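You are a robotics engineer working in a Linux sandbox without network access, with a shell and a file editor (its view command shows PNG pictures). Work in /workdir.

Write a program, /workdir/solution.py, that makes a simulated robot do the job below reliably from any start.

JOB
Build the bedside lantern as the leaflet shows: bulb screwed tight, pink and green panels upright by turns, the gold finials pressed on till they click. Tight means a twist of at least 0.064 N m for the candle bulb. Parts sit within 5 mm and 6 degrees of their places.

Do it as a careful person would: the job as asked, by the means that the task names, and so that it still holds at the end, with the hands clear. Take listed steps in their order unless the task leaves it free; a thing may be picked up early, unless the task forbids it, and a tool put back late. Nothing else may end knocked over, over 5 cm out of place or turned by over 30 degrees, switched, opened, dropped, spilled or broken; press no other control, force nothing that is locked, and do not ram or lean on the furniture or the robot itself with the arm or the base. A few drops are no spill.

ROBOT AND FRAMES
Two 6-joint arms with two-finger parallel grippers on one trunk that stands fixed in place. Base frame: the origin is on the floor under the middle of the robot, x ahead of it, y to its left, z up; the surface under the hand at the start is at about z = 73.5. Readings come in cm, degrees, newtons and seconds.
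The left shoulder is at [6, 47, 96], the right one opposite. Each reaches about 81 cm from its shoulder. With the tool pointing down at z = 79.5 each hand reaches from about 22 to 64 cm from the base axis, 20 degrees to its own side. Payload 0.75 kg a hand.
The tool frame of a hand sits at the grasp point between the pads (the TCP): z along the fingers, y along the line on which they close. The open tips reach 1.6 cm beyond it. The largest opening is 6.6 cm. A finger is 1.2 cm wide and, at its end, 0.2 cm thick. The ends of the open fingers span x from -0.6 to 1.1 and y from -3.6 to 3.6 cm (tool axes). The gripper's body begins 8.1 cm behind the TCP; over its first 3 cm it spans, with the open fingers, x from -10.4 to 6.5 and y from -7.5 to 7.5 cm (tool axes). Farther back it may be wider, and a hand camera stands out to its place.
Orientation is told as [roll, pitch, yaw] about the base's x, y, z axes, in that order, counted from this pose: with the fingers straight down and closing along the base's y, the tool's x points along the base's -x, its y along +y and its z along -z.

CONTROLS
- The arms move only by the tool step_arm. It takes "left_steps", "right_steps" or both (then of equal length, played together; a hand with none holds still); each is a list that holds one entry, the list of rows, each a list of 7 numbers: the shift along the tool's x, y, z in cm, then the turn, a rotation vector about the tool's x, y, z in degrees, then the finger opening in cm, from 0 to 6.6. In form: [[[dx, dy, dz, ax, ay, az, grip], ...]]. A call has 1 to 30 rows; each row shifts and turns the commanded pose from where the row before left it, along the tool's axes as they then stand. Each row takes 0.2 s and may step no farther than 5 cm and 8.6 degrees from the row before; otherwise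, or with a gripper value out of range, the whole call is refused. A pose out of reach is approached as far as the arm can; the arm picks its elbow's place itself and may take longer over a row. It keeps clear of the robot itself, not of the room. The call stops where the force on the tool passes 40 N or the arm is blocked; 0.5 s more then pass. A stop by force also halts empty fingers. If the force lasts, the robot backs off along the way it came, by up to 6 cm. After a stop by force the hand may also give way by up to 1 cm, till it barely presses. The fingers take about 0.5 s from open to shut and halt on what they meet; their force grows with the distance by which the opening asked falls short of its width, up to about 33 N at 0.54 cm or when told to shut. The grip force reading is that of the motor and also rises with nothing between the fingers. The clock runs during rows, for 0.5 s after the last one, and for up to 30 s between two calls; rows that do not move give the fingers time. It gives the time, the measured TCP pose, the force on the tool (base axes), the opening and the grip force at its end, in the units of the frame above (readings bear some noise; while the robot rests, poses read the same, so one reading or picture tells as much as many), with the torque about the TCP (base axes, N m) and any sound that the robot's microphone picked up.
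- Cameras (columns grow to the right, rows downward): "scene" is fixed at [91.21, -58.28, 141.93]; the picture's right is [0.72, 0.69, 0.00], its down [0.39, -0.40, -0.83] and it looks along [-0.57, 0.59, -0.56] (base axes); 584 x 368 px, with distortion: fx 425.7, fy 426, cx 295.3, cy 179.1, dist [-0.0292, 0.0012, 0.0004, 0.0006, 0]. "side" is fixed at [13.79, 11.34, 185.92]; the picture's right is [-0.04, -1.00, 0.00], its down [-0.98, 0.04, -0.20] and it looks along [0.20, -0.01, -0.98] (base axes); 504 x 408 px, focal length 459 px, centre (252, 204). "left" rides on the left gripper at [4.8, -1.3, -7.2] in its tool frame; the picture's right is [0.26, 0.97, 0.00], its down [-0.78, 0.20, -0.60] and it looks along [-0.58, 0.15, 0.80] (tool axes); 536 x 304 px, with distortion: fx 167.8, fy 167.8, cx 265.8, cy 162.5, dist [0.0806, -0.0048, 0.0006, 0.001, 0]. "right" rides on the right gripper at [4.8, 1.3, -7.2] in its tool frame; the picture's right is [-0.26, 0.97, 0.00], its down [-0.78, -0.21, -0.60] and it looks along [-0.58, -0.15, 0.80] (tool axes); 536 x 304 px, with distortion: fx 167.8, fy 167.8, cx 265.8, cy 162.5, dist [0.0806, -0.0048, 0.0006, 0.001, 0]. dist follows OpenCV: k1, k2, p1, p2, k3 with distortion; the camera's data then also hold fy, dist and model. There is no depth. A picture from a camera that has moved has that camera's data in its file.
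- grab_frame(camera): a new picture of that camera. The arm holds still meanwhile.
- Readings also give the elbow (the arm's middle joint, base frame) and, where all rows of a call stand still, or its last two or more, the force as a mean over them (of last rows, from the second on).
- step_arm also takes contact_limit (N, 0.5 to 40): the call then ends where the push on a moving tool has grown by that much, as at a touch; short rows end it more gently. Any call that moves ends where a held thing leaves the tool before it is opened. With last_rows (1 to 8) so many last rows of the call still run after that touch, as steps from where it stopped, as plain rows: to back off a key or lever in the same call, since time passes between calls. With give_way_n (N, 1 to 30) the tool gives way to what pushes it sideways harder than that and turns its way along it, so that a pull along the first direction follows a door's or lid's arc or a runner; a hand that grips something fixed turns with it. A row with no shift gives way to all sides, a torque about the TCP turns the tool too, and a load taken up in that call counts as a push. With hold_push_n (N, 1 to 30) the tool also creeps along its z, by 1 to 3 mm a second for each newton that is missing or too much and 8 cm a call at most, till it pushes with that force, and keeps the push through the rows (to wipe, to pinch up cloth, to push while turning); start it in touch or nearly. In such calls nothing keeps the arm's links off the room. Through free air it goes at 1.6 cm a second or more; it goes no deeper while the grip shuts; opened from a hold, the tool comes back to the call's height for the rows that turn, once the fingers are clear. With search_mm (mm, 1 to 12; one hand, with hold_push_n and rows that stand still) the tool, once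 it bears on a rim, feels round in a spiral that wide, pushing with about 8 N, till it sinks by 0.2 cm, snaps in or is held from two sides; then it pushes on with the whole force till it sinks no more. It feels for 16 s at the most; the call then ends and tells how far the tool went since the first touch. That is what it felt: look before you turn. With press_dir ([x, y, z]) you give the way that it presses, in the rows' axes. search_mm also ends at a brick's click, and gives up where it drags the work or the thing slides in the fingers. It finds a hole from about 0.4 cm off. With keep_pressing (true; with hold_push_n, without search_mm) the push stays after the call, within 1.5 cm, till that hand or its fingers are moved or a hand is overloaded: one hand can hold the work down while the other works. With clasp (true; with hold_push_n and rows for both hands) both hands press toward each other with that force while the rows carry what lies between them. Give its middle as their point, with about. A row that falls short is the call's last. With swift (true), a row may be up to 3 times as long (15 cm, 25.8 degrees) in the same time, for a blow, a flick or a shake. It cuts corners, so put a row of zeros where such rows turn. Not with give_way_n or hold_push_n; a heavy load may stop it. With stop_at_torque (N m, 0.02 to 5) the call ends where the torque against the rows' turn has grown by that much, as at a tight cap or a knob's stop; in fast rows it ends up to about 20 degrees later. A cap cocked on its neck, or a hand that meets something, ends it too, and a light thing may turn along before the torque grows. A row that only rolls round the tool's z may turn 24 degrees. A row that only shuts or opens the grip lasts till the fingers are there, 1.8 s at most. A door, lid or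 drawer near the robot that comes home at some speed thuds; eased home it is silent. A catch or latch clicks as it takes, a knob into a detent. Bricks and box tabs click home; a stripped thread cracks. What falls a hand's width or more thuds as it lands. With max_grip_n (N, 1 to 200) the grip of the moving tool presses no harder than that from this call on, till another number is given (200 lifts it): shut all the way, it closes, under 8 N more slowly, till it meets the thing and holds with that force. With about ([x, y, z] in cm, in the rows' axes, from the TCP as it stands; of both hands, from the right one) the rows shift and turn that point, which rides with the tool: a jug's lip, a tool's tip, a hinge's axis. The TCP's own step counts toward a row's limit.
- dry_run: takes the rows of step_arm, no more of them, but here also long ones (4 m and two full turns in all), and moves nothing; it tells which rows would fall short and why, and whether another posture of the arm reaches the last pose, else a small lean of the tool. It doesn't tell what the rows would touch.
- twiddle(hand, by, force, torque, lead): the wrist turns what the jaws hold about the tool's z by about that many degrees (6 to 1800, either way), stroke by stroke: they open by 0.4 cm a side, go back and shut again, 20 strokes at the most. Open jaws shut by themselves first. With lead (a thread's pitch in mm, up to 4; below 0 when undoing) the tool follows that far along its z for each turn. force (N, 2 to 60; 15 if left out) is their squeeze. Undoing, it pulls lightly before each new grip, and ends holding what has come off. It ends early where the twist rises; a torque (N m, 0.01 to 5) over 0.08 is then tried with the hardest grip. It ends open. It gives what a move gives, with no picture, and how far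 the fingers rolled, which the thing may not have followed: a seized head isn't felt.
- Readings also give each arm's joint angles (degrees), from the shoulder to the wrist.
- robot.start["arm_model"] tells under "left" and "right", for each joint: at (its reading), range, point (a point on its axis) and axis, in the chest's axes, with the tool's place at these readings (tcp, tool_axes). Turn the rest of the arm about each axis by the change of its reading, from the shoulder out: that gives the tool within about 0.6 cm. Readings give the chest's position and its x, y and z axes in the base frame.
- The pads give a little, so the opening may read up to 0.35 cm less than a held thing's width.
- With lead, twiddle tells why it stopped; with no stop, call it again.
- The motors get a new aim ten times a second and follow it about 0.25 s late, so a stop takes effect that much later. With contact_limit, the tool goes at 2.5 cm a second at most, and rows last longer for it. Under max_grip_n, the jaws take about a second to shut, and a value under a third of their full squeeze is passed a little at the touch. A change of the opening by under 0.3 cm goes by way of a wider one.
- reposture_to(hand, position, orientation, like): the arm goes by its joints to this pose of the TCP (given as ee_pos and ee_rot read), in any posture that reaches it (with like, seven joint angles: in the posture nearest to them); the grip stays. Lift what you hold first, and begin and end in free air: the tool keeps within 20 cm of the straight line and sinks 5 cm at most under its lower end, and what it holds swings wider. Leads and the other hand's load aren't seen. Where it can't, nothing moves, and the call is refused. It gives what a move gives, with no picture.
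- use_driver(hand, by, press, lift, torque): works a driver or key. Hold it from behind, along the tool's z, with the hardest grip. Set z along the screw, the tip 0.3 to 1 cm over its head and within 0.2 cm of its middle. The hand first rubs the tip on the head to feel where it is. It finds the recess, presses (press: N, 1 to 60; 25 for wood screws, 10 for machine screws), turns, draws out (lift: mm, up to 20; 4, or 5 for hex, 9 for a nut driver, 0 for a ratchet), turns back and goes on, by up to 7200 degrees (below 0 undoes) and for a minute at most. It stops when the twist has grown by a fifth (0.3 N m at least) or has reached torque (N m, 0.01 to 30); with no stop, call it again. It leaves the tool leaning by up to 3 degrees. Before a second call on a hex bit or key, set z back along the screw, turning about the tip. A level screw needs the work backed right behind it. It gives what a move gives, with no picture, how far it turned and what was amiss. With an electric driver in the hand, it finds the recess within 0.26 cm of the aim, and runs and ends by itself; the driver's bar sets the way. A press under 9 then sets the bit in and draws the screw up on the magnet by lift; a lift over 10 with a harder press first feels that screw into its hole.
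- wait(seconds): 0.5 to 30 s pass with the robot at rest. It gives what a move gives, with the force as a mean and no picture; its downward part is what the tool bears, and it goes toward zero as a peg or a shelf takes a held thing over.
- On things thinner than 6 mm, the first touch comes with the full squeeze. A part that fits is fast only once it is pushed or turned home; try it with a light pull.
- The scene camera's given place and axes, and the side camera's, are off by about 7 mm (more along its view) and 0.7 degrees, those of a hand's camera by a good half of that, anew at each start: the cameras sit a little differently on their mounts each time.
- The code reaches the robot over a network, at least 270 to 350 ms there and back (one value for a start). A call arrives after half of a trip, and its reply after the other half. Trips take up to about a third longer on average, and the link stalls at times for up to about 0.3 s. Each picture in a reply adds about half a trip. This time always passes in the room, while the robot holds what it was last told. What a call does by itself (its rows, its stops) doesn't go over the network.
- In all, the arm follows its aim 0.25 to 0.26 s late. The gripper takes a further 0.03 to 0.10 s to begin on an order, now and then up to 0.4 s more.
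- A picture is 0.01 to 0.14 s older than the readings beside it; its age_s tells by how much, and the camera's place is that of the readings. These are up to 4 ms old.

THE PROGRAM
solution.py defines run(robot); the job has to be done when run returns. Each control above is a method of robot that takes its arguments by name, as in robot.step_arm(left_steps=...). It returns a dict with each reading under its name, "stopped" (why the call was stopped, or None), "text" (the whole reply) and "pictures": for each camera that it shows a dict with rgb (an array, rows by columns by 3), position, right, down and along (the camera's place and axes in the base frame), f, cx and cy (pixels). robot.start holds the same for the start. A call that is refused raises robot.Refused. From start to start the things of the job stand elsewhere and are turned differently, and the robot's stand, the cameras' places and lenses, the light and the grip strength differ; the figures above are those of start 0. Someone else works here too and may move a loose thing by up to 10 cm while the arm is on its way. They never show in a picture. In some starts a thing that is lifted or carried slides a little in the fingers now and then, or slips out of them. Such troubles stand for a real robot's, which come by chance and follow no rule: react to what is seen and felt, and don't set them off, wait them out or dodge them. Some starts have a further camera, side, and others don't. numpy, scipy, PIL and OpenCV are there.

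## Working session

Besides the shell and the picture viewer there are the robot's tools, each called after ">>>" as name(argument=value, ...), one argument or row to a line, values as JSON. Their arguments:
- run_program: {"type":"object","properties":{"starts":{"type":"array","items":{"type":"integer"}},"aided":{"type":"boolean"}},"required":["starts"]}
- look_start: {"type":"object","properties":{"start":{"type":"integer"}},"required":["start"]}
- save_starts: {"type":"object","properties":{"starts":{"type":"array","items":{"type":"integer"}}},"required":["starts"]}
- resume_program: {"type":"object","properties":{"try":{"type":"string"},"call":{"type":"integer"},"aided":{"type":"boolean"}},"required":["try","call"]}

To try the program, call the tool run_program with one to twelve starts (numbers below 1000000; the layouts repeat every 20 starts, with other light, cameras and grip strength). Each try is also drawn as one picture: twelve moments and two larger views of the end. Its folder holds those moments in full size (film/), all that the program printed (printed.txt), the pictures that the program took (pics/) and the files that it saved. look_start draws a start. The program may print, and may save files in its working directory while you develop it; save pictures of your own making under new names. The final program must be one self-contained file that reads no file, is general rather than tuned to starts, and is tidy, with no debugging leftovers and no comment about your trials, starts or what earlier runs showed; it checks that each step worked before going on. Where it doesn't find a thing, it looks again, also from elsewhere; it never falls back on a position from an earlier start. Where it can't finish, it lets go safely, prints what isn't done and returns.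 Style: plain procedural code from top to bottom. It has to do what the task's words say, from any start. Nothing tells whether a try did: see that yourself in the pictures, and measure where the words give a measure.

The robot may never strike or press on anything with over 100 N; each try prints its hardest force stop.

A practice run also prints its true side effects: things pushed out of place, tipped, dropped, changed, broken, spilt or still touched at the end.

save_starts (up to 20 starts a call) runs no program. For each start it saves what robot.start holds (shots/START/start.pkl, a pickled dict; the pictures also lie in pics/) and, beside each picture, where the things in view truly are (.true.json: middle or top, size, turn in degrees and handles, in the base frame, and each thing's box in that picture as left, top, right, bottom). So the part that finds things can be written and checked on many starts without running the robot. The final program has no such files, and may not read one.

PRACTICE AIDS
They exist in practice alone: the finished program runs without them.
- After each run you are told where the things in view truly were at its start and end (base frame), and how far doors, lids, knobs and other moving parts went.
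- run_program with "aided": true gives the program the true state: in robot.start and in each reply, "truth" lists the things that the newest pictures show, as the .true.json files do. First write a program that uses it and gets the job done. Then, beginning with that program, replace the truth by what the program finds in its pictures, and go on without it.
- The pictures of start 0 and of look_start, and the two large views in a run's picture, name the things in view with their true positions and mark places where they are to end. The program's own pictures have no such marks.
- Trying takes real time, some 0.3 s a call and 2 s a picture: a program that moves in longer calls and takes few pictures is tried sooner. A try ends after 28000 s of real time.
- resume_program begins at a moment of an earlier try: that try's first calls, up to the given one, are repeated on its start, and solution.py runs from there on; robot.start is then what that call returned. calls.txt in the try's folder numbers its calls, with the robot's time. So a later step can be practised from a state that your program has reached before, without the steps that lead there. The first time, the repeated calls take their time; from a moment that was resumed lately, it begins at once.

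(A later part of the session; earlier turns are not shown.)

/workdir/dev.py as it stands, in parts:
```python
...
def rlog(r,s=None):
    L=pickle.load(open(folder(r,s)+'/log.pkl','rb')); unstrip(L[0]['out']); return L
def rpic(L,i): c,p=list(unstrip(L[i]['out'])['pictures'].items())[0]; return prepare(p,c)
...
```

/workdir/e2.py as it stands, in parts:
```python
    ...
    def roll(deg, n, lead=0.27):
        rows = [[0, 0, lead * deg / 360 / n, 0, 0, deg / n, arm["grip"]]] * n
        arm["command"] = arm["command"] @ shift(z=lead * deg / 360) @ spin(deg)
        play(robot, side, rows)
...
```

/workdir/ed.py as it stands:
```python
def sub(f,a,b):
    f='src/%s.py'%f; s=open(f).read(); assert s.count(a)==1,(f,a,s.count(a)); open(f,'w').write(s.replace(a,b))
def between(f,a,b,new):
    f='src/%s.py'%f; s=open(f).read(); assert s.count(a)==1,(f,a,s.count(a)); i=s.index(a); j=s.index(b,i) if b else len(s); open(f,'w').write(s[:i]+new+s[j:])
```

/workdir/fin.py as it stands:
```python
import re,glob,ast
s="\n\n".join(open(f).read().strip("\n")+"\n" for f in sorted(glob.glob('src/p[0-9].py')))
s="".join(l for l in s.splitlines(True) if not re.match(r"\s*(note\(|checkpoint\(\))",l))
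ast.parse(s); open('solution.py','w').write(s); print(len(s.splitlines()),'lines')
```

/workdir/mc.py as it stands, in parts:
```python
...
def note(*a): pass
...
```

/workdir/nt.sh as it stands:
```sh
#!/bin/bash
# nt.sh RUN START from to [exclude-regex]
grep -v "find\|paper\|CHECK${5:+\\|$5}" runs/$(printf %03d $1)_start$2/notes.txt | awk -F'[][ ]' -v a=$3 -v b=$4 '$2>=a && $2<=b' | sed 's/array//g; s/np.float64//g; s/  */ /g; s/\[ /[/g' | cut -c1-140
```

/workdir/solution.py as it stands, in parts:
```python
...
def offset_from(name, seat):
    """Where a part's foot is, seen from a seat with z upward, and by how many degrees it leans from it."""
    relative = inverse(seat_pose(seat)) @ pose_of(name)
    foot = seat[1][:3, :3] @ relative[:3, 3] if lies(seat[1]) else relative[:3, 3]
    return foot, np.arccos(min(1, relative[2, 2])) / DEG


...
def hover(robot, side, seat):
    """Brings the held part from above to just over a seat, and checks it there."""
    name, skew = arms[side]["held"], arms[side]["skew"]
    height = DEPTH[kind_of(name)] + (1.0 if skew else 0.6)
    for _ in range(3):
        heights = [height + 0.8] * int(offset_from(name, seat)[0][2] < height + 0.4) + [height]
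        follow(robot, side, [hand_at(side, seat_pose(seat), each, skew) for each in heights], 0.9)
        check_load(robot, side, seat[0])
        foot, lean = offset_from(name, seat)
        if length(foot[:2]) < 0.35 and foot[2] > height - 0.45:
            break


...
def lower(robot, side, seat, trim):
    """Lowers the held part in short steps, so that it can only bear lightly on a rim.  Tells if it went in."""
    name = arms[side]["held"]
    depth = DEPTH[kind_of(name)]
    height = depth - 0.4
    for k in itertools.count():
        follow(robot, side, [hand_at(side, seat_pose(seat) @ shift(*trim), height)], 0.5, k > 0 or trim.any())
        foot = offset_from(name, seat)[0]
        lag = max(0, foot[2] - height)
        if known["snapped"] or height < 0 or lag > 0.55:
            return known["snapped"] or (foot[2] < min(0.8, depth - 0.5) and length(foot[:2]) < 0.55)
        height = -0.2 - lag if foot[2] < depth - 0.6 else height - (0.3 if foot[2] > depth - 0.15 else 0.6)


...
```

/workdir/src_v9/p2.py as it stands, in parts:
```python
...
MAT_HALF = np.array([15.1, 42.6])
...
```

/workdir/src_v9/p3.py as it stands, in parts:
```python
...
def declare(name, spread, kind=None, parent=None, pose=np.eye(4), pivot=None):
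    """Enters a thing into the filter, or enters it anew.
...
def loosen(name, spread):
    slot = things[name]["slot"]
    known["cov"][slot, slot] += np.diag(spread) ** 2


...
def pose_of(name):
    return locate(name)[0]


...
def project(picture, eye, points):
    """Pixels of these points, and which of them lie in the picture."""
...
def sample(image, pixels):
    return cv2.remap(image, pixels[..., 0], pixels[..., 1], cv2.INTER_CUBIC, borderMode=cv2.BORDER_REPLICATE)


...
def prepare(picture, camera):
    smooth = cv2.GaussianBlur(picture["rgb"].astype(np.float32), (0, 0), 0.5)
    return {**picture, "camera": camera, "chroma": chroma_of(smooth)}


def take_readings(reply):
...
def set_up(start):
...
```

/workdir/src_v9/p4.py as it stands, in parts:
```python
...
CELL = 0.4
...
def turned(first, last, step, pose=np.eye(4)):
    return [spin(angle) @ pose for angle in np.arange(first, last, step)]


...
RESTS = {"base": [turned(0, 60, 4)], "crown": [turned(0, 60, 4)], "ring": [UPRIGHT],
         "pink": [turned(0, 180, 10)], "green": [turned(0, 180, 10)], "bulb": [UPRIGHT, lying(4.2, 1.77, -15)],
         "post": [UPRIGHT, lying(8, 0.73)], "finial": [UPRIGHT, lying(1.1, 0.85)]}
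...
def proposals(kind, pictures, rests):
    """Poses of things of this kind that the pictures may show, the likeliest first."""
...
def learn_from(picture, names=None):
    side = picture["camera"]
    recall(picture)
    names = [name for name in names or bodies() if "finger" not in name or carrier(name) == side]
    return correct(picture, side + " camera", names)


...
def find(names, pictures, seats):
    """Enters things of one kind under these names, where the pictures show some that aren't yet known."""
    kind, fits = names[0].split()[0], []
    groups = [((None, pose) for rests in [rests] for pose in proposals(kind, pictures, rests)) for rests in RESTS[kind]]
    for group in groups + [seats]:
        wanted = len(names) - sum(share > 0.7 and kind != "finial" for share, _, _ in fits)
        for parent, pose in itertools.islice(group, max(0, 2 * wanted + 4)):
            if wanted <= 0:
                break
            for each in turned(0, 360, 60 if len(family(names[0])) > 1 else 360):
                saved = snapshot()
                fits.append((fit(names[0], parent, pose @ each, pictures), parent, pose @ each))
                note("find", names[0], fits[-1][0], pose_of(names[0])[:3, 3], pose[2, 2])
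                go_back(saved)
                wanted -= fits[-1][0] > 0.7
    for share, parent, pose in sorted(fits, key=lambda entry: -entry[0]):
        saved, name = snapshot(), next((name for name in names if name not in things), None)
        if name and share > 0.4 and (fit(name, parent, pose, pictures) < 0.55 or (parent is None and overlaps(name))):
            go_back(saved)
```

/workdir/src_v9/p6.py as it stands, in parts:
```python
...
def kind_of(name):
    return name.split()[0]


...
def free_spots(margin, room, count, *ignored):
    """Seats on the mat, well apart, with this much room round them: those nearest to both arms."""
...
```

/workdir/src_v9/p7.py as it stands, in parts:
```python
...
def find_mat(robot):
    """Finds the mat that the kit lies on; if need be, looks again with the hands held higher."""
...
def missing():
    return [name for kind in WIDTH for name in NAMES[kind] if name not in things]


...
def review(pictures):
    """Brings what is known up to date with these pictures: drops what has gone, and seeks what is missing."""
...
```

```bash
cd /workdir && python fin.py; grep -H "TROUBLE\|drawn\|gone" runs/023*/notes.txt | sed 's#runs/##; s#/notes.txt:# #' | cut -c1-140; echo; for f in runs/023*/notes.txt; do echo -n "$(grep -c 'heard: snap' $f) snaps; other sounds: "; grep -o "heard: [a-z, ]*" $f | grep -v "heard: snap$" | sort | uniq -c | tr '\n' ' '; grep " stroke " $f | tail -2 | sed 's/.*stroke//; s/  */ /g' | cut -c1-34 | tr '\n' '|'; echo; done
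```

```text
1771 lines
023_start168 [35 88s] TROUBLE the base isn't where it was
023_start168 [44 102s] gone base
023_start169 [363 682s] TROUBLE the pink 3 isn't where it was
023_start169 [668 1237s] TROUBLE the finial 3 isn't where it was
023_start169 [677 1251s] gone finial 3
023_start170 [602 1036s] TROUBLE the finial 1 isn't where it was
023_start170 [611 1050s] gone finial 1

6 snaps; other sounds:  -129.27 [-0.1, -0.1, -0.13] [ 4.1| -3.98 [-0.26, -0.12, -0.06] [ 1.6|
6 snaps; other sounds:  -119.61 [0.03, 0.16, -0.1] [ 3.1 | -8.81 [-0.03, 0.03, -0.14] [ 2.5 |
6 snaps; other sounds:  -125.08 [-0.14, 0.13, -0.16] [ 1.| -1.09 [-0.1, 0.19, -0.12] [ 3.1 -|
6 snaps; other sounds:  125.14 [-0.01, 0.01, -0.06] [1.7 | 1.54 [0.09, -0.03, -0.17] [4.4 5.|
6 snaps; other sounds:  128.45 [-0.12, -0.03, -0.13] [2.6| 1.63 [0.01, -0.09, -0.1] [2.9 4. |
6 snaps; other sounds:  -123.38 [-0.17, -0.1, -0.14] [ 3.| -7.62 [-0.01, -0.04, -0.12] [ 4.6|
6 snaps; other sounds:  121.56 [0.11, -0.25, -0.13] [5.1 | 5.68 [0.07, -0.19, -0.12] [5.2 6.|
6 snaps; other sounds:  140.89 [0.01, -0.03, -0.12] [5.1 | 0.93 [-0.16, 0.1, -0.17] [4.9 5.7|
6 snaps; other sounds:  127.17 [-0.04, 0.09, -0.19] [1.2 | 1.65 [-0.13, 0.19, -0.18] [2. 2.8|
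6 snaps; other sounds:  -131.81 [-0.19, -0.15, -0.1] [ 0.| -3.43 [-0.1, -0.13, -0.15] [ 1.3 |
6 snaps; other sounds:  126.41 [-0.25, 0.09, -0.08] [2.2 | 1.33 [-0.39, 0.13, -0.13] [2. 3.4|
6 snaps; other sounds:  -128.15 [0.22, 0.16, -0.09] [ 2.9| -6.46 [-0.24, -0.15, -0.15] [ 2.5|
```

```bash
cd /workdir && ./nt.sh 23 168 30 52; echo; ./nt.sh 23 169 355 395
```

```text
[30 48s] missing []
[30 48s] plan 0.06 right base 15.00
[33 85s] inspect base 78/0.97
[33 85s] at base [-5.03 -0.17 -18.79]
[35 88s] inspect base 102/0.06
[35 88s] again base 0.38 0.06 [0.02 0.08 0. 0. 0. 0.87] 0
[35 88s] TROUBLE the base isn't where it was
[44 102s] again base 0.38 0.17 [0.53 0.38 0. 0. 0. -0.15] 0
[44 102s] poor base 353.12 0.07
[44 102s] gone base
[44 102s] missing []
[44 102s] plan 0.06 right bulb 15.00
[46 108s] inspect bulb 18/0.94
[46 108s] at bulb [-4.57 -0.08 -17.61]
[48 111s] inspect bulb 40/0.80
[48 111s] at bulb [-0.69 -0.02 -2.98]
[50 114s] inspect bulb 29/0.72
[50 114s] at bulb [-0.03 -0.02 -0. ]
[51 116s] opening 3.29

[355 666s] inspect pink 3 25/0.54 pink 3 46/0.84 base 59/0.94 base 63/1.00
[355 666s] again pink 3 0.69 0.70 [-0.01 0. -0.08 0.01 -0.34 -0.02] 0
[355 666s] hover [0.01 -0.04 2.56] 0.17 [-0.01 -0. 0.04 -0.25 0.25 -0.11]
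[356 671s] skewed [-0.08 0.14 1.46] [-0.7 -0.5 4.1]
[357 675s] square [0.05 0.06 1.71] [-7.5 -7.8 -1.3]
[358 676s] lower 1.10 [0.08 0.02 1.2 ] [1.3 1.7 4. ]
[359 678s] lower 0.50 [0.02 0.03 0.45] [0.2 0.5 2.7]
[360 680s] lower -0.20 [0.05 0.01 -0.02] [0.7 1. 6.4]
[363 682s] inspect pink 3 21/0.40 pink 3 31/0.13 base 58/0.87 base 55/0.91
[363 682s] again pink 3 0.38 0.31 [0. 0.09 -0.15 0.17 0.23 -0.7 ] 0
[363 682s] TROUBLE the pink 3 isn't where it was
[373 700s] missing []
[373 700s] plan 0.79 left pink 2 10.00
[376 711s] inspect pink 2 34/0.87
[376 711s] at pink 2 [-1.73 0.03 -10.26]
[378 714s] inspect pink 2 66/0.93
[378 714s] at pink 2 [-0.57 -0.06 -2.97]
[380 717s] inspect pink 2 83/0.93
[380 717s] at pink 2 [0.02 -0.08 -0.06]
[381 719s] opening 0.38
[383 721s] inspect pink 2 66/0.81
[383 721s] held [0.1 0.01 -0. 0.2 0.45 -0.08]
[388 731s] inspect pink 2 47/0.61 pink 2 61/0.85 base 59/0.96 base 36/0.82
[388 731s] again pink 2 0.72 0.69 [0.04 -0.01 -0.05 -0.01 -0.32 0.05] 0
[391 736s] inspect pink 2 31/0.53 pink 2 54/0.74 base 59/0.93 base 48/0.77
[391 736s] again pink 2 0.63 0.68 [0. -0.01 -0.09 -0.02 -0.86 -0.01] 0
[394 740s] inspect pink 2 24/0.45 pink 2 46/0.76 base 58/0.94 base 48/0.75
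[394 740s] again pink 2 0.59 0.63 [-0.05 -0. 0. -0.01 -1.27 -0.02] 0
[394 740s] hover [-0.08 0.05 2.59] 0.37 [0.12 -0.01 -0.1 0.14 -0.11 0.16]
[395 745s] skewed [-0.07 -0.19 1.73] [-2.2 3.3 -0.3]
```

View /workdir/runs/023_start168/film.png

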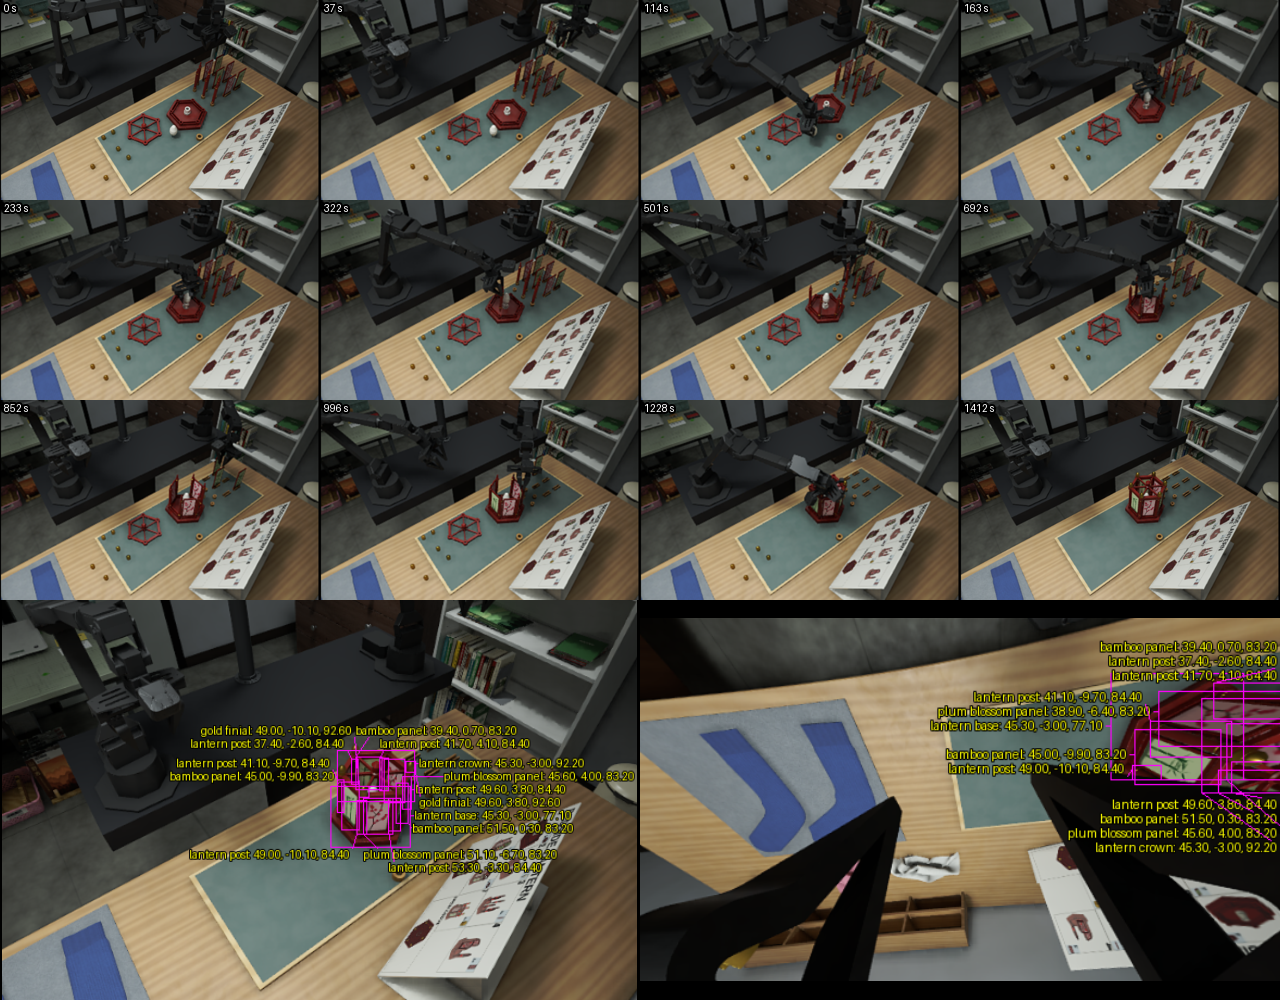

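```bash
cd /workdir && grep -H "slipped\|missed the\|thud\|held thing\|left the" runs/01[3-8]*/notes.txt runs/02*/notes.txt 2>/dev/null | sed 's#runs/##; s#/notes.txt:# #' | cut -c1-150 | head -30; echo; python - <<'E'
import ast,re,collections
s=open('/workdir/solution.py').read(); t=ast.parse(s)
top=[n.name for n in t.body if isinstance(n,(ast.FunctionDef,ast.ClassDef))]+[x.id for n in t.body if isinstance(n,ast.Assign) for tg in n.targets for x in ast.walk(tg) if isinstance(x,ast.Name)]
use=collections.Counter(x.id for x in ast.walk(t) if isinstance(x,ast.Name) and isinstance(x.ctx,ast.Load))
print('unused top:',[n for n in top if not use[n]], 'dups',[n for n,c in collections.Counter(top).items() if c>1])
for f in ast.walk(t):
    if isinstance(f,ast.FunctionDef):
        st={x.id for x in ast.walk(f) if isinstance(x,ast.Name) and isinstance(x.ctx,ast.Store)}|{a.arg for a in f.args.args}
        ld={x.id for x in ast.walk(f) if isinstance(x,ast.Name) and isinstance(x.ctx,ast.Load)}
        if st-ld-{'_'}: print(f.name,st-ld-{'_'})
import builtins
allst={x.id for x in ast.walk(t) if isinstance(x,ast.Name) and isinstance(x.ctx,ast.Store)}|{a.arg for x in ast.walk(t) if isinstance(x,ast.arguments) for a in x.args+x.kwonlyargs+[x.vararg,x.kwarg] if a}|{x.name for x in ast.walk(t) if isinstance(x,(ast.FunctionDef,ast.ClassDef,ast.ExceptHandler))}
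print('undefined',set(use)-allst-set(dir(builtins)))
print([ (i+1,len(l)) for i,l in enumerate(s.splitlines()) if len(l)>120])
E
grep -n "#" solution.py | grep -v -- "-----" | cut -c1-170
```

```text
013_start47 [754 1265s] TROUBLE the fingers missed the finial 5
013_start47 [771 1295s] TROUBLE the fingers missed the finial 5
013_start47 [788 1324s] TROUBLE the fingers missed the finial 5
013_start47 [807 1356s] TROUBLE the fingers missed the finial 5
013_start47 [824 1384s] TROUBLE the fingers missed the finial 5
013_start47 [901 1530s] TROUBLE the fingers missed the finial 5
013_start52 [105 231s] TROUBLE the fingers missed the bulb

unused top: ['run'] dups ['SEATS']
hover {'lean'}
undefined {'itertools', 'cv2', 'np', 'ConvexHull', 'KDTree', 're', 'Rotation'}
[(171, 121), (428, 122), (624, 124), (1152, 125), (1178, 121), (1400, 121), (1440, 121)]
225:PLAY = np.array([0.06, 0.06, 0.06, 0.1, 0.1, 0.1])     # degrees of error that come and go in each joint
226:FADE = 10                                              # degrees of travel over which they change
227:known = {}      # the filter: "mean" and "cov" of the corrections to all poses
228:things = {}     # name -> kind, parent, pose in the parent, and place in the filter
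229:arms = {}       # side -> joint readings, commanded pose, opening and what the hand holds
539:# For each kind: a colour, whether it is due (+) or not (-), and the points where that holds.
566:# For each kind, the ways in which it may rest on the table.
737:REACH = 59.7                                               # from the shoulder to the wrist
739:SAG = np.array([0, 1.55, 1.2, 5.3, 3.3, 0])                # degrees that each joint yields to the arm's weight
740:FRICTION = np.array([0.12, 0.21, 0.46, 0.1, 0.16, 0.12])   # degrees by which each joint trails its aim
741:DRAG = np.array([0, 0.82, 0, 0, 0, 0])                     # and how that grows with the weight
742:STIFFNESS = np.array([43, 265, 227, 10, 37, 10]) * 100.0   # N cm per radian
743:TRUNK_FRONT, TRUNK_TOP = 18.5, 90                          # the hands stay out of the room behind and below these
1034:LIFT = shift(z=2.7)     # takes any part out of its seat
1054:ACROSS = (90, -90, -108, -122, -135)     # tilts that only serve to lay a lying part down again, turned another way
1166:SKEW = 20       # degrees by which a panel is turned out of line while it passes the posts and their sockets
1516:THREAD = 0.255      # cm that the bulb sinks in a turn
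1530:    if kind in PANELS:      # once between the rails, a panel drops to the slot's floor and the posts centre it
1613:    for _ in range(2):      # the soft arm trails by the base's friction, which the second pull makes up
```

```bash
cd /workdir && cat > e1.py <<'E'
from ed import *
sub('p6','''        foot, lean = offset_from(name, seat)
        note("hover", foot, lean, known''','''        foot = offset_from(name, seat)[0]
        note("hover", foot, offset_from(name, seat)[1], known''')
E
python e1.py; python fin.py; awk 'length>120{print FILENAME":"FNR": "$0}' src/p*.py | grep -v "note("; grep -n -B3 -A3 "^# ------" solution.py | sed -n 1,200p | grep -c '^[0-9]*-$'; python - <<'E'
import re
s=open('/workdir/solution.py').read()
print(len(re.findall(r'\n{4,}',s)), [m.start() for m in re.finditer(r'[^\n]\n\n?# -----',s)])
E
```

```text
1771 lines
src/p2.py:61:     root = np.array([[x, y, z] for x in (-1.8, 1.7) for y, z in ((0.5, -2), (1.8, -2), (2.7, -3), (3.4, -6), (0.5, -6))])
src/p3.py:207:     inner, outer = (sample(picture["chroma"], project(picture, eye, world[:, None] + at[..., None] * outward[:, None])[0])
src/p4.py:109:                 score += weight / len(points) * np.roll(layers[colour, level], (-round(x / CELL), -round(y / CELL)), (0, 1))
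src/p6.py:122:     spots = np.array([[x, y, 0] for x in np.arange(margin - MAT_HALF[0], MAT_HALF[0] - margin, 1.5) for y in range(-30, 31)])
src/p6.py:148:     """Fits a thing anew, as if it had shifted, or had slid down so far.  Keeps a clearly better fit, and tells if so."""
src/p6.py:381:     declare(name, [0.2, 0.2, 0.02, 0, 0, 2] if free else [0.06, 0.06, sunk, 1.5, 1.5, 1.5], kind_of(name), seat[0], pose)
src/p7.py:17:         for pose in proposals("mat", [prepare(pictures[camera], camera) for camera in pictures], turned(-15, 15.1, 1.5)):
35
0 [503]
```

```bash
cd /workdir && cat > e1.py <<'E'
from ed import *
sub('p2','''    root = np.array([[x, y, z] for x in (-1.8, 1.7) for y, z in ((0.5, -2), (1.8, -2), (2.7, -3), (3.4, -6), (0.5, -6))])
''','''    profile = (0.5, -2), (1.8, -2), (2.7, -3), (3.4, -6), (0.5, -6)
    root = np.array([[x, y, z] for x in (-1.8, 1.7) for y, z in profile])
''')
sub('p3','''    inner, outer = (sample(picture["chroma"], project(picture, eye, world[:, None] + at[..., None] * outward[:, None])[0])
                    for at in (offsets - half, offsets + half))
''','''    probes = (world[:, None] + at[..., None] * outward[:, None] for at in (offsets - half, offsets + half))
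    inner, outer = (sample(picture["chroma"], project(picture, eye, points)[0]) for points in probes)
''')
sub('p4','''                score += weight / len(points) * np.roll(layers[colour, level], (-round(x / CELL), -round(y / CELL)), (0, 1))
''','''                cells = -round(x / CELL), -round(y / CELL)
                score += weight / len(points) * np.roll(layers[colour, level], cells, (0, 1))
''')
sub('p6','''    spots = np.array([[x, y, 0] for x in np.arange(margin - MAT_HALF[0], MAT_HALF[0] - margin, 1.5) for y in range(-30, 31)])
''','''    half = MAT_HALF[0] - margin
    spots = np.array([[x, y, 0] for x in np.arange(-half, half, 1.5) for y in range(-30, 31)])
''')
sub('p6','''Fits a thing anew, as if it had shifted, or had slid down so far.  Keeps a clearly better fit, and tells if so.''','''Fits a thing anew, as if it had shifted or slid down so far.  Keeps a clearly better fit, and tells if so.''')
sub('p6','''    declare(name, [0.2, 0.2, 0.02, 0, 0, 2] if free else [0.06, 0.06, sunk, 1.5, 1.5, 1.5], kind_of(name), seat[0], pose)
''','''    spread = [0.2, 0.2, 0.02, 0, 0, 2] if free else [0.06, 0.06, sunk, 1.5, 1.5, 1.5]
    declare(name, spread, kind_of(name), seat[0], pose)
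''')
sub('p7','''        for pose in proposals("mat", [prepare(pictures[camera], camera) for camera in pictures], turned(-15, 15.1, 1.5)):
''','''        prepared = [prepare(pictures[camera], camera) for camera in pictures]
        for pose in proposals("mat", prepared, turned(-15, 15.1, 1.5)):
''')
sub('p4','''    groups = [((None, pose) for rests in [rests] for pose in proposals(kind, pictures, rests)) for rests in RESTS[kind]]
''','''    groups = [zip(itertools.repeat(None), proposals(kind, pictures, rests)) for rests in RESTS[kind]]
''')
E
python e1.py; python fin.py; cat > t.py <<'E'
# replay the survey of a recorded run through the final file's vision, and dry-run the job
from dev import *
import dev
L=rlog(23,166); set_up(L[0]['out'])
class R: start=L[0]['out']
find_mat(R); P=[]
for i in range(1,31):
    if L[i]['name']=='grab_frame':
        p=rpic(L,i); loosen(p['camera']+' offset',[.02]*6); p['match']=learn_from(p); P.append(p)
    else: take_readings(L[i]['out'])
review(P); print(missing()); print([(n,pose_of(n)[:3,3].round(1).tolist()) for n in ('base','crown','finial 1','bulb','post 1')]); print(free_spots(2,6,2)[0][1][:3,3])
E
python t.py; python fk2.py 0 3
```

```text
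1776 lines
find base 0.94 [39.47  0.89 74.4 ] 1.00
find crown 0.96 [ 38.34 -21.56  74.4 ] 1.00
find post 1 0.75 [37.83 20.76 74.4 ] 1.00
find post 1 0.69 [47.51 15.69 74.4 ] 1.00
find post 1 0.75 [40.77 15.7  74.39] 1.00
find post 1 0.75 [44.6  20.64 74.4 ] 1.00
find post 1 0.70 [30.99 20.81 74.4 ] 1.00
find post 1 0.33 [39.16 38.63 74.4 ] 1.00
find post 1 0.80 [33.99 15.83 74.4 ] 1.00
find post 1 0.38 [38.79 25.5  74.4 ] 1.00
find post 1 0.40 [30.79 25.8  74.4 ] 1.00
find post 1 0.19 [31.27 30.35 74.4 ] 1.00
find post 1 0.32 [47.02 30.18 74.4 ] 1.00
find post 1 0.33 [39.36 36.92 74.4 ] 1.00
find post 1 0.25 [39.74 35.   74.4 ] 1.00
find post 1 0.38 [46.81 25.62 74.4 ] 1.00
find post 1 0.22 [30.69 27.84 74.4 ] 1.00
find post 1 0.42 [46.93 34.04 74.4 ] 1.00
find post 1 0.20 [44.31 19.77 75.13] 0.00
find post 1 0.22 [39.87 30.35 75.13] 0.00
find post 1 0.16 [29.97 35.46 75.13] 0.00
find post 1 0.17 [31.1  21.63 75.13] 0.00
find post 1 0.30 [38.66 26.25 75.13] 0.00
find post 1 0.18 [47.9  41.03 75.13] 0.00
find post 1 0.15 [46.39  4.9  76.3 ] 1.00
find post 1 0.30 [39.53  8.91 76.33] 1.00
find post 1 0.14 [32.59  4.94 76.34] 1.00
find post 1 0.12 [32.56 -3.03 76.36] 1.00
find post 1 0.12 [39.45 -7.08 76.41] 1.00
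find post 1 0.10 [46.37 -3.12 76.36] 1.00
paper green 1 1.34 161.08
find green 1 0.85 [47.18 36.44 74.4 ] 1.00
paper green 1 8.86 57.16
find green 1 0.81 [31.14 36.49 74.4 ] 1.00
paper green 1 6.70 123.69
find green 1 0.89 [39.14 27.95 74.41] 1.00
paper green 1 6.70 123.69
paper green 2 1.20 160.87
paper green 3 8.11 57.04
paper pink 1 247.85 0.00
find pink 1 0.86 [47.12 27.92 74.4 ] 1.00
paper pink 1 80.86 0.00
find pink 1 0.86 [31.14 27.97 74.4 ] 1.00
paper pink 1 126.08 0.00
find pink 1 0.89 [39.16 36.46 74.4 ] 1.00
paper pink 1 126.08 0.00
paper pink 2 247.35 0.00
paper pink 3 79.78 0.00
find bulb 0.90 [ 51.53 -16.67  74.4 ] 1.00
find finial 1 0.91 [ 40.45 -35.46  74.4 ] 1.00
find finial 1 0.92 [ 43.31 -40.69  74.4 ] 1.00
find finial 1 0.88 [ 32.02 -37.19  74.4 ] 1.00
find finial 1 0.91 [ 37.68 -47.48  73.5 ] 1.00
find finial 1 0.90 [ 29.01 -51.6   73.5 ] 1.00
find finial 1 0.91 [ 45.84 -52.27  73.5 ] 1.00
find finial 1 0.56 [ 43.6  -41.35  75.25] 0.00
find finial 1 0.57 [ 40.24 -36.23  75.25] 0.00
find finial 1 0.48 [ 32.98 -36.29  75.25] 0.00
find finial 1 0.61 [ 37.48 -46.23  74.35] 0.00
find finial 1 0.62 [ 46.29 -53.31  74.35] 0.00
find finial 1 0.60 [ 28.43 -52.37  74.35] 0.00
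find finial 1 0.09 [ 45.35 -17.64  75.47] 1.00
find finial 1 0.18 [ 38.44 -13.65  75.47] 1.00
find finial 1 0.16 [ 31.51 -17.58  75.48] 1.00
find finial 1 0.13 [ 31.45 -25.58  75.47] 1.00
find finial 1 0.02 [ 38.36 -29.62  75.48] 1.00
find finial 1 0.11 [ 45.29 -25.65  75.46] 1.00
find ring 0.72 [58.22 -4.22 74.4 ] 1.00
missing []
[]
[('base', [39.5, 0.9, 74.4]), ('crown', [38.4, -21.6, 74.4]), ('finial 1', [43.3, -40.7, 74.4]), ('bulb', [51.5, -16.7, 74.4]), ('post 1', [34.0, 15.8, 74.4])]
[10.9  2.   0. ]
0 mat [47. 10.] base [43. 10.] bulb [59. 11.] lying []
    RfiR0/3.6 RfiR0/3.2 | 1217 s cpu 25
1 mat [33.  1.] base [32. -1.] bulb [ 40. -11.] lying []
    LgrR0/4.1 | 1187 s cpu 25
2 mat [40. 12.] base [35. 12.] bulb [56.  3.] lying []
     | 1128 s cpu 23
```

```bash
cd /workdir && python fin.py && rm -rf src_v10 && cp -r src src_v10 && cp solution.py final_v10.py && grep -c "note(\|checkpoint\|pickle\|open(" solution.py; md5sum solution.py
```

```text
1776 lines
0
918b93129ceffe4a3fd2f26435142d1e  solution.py
```

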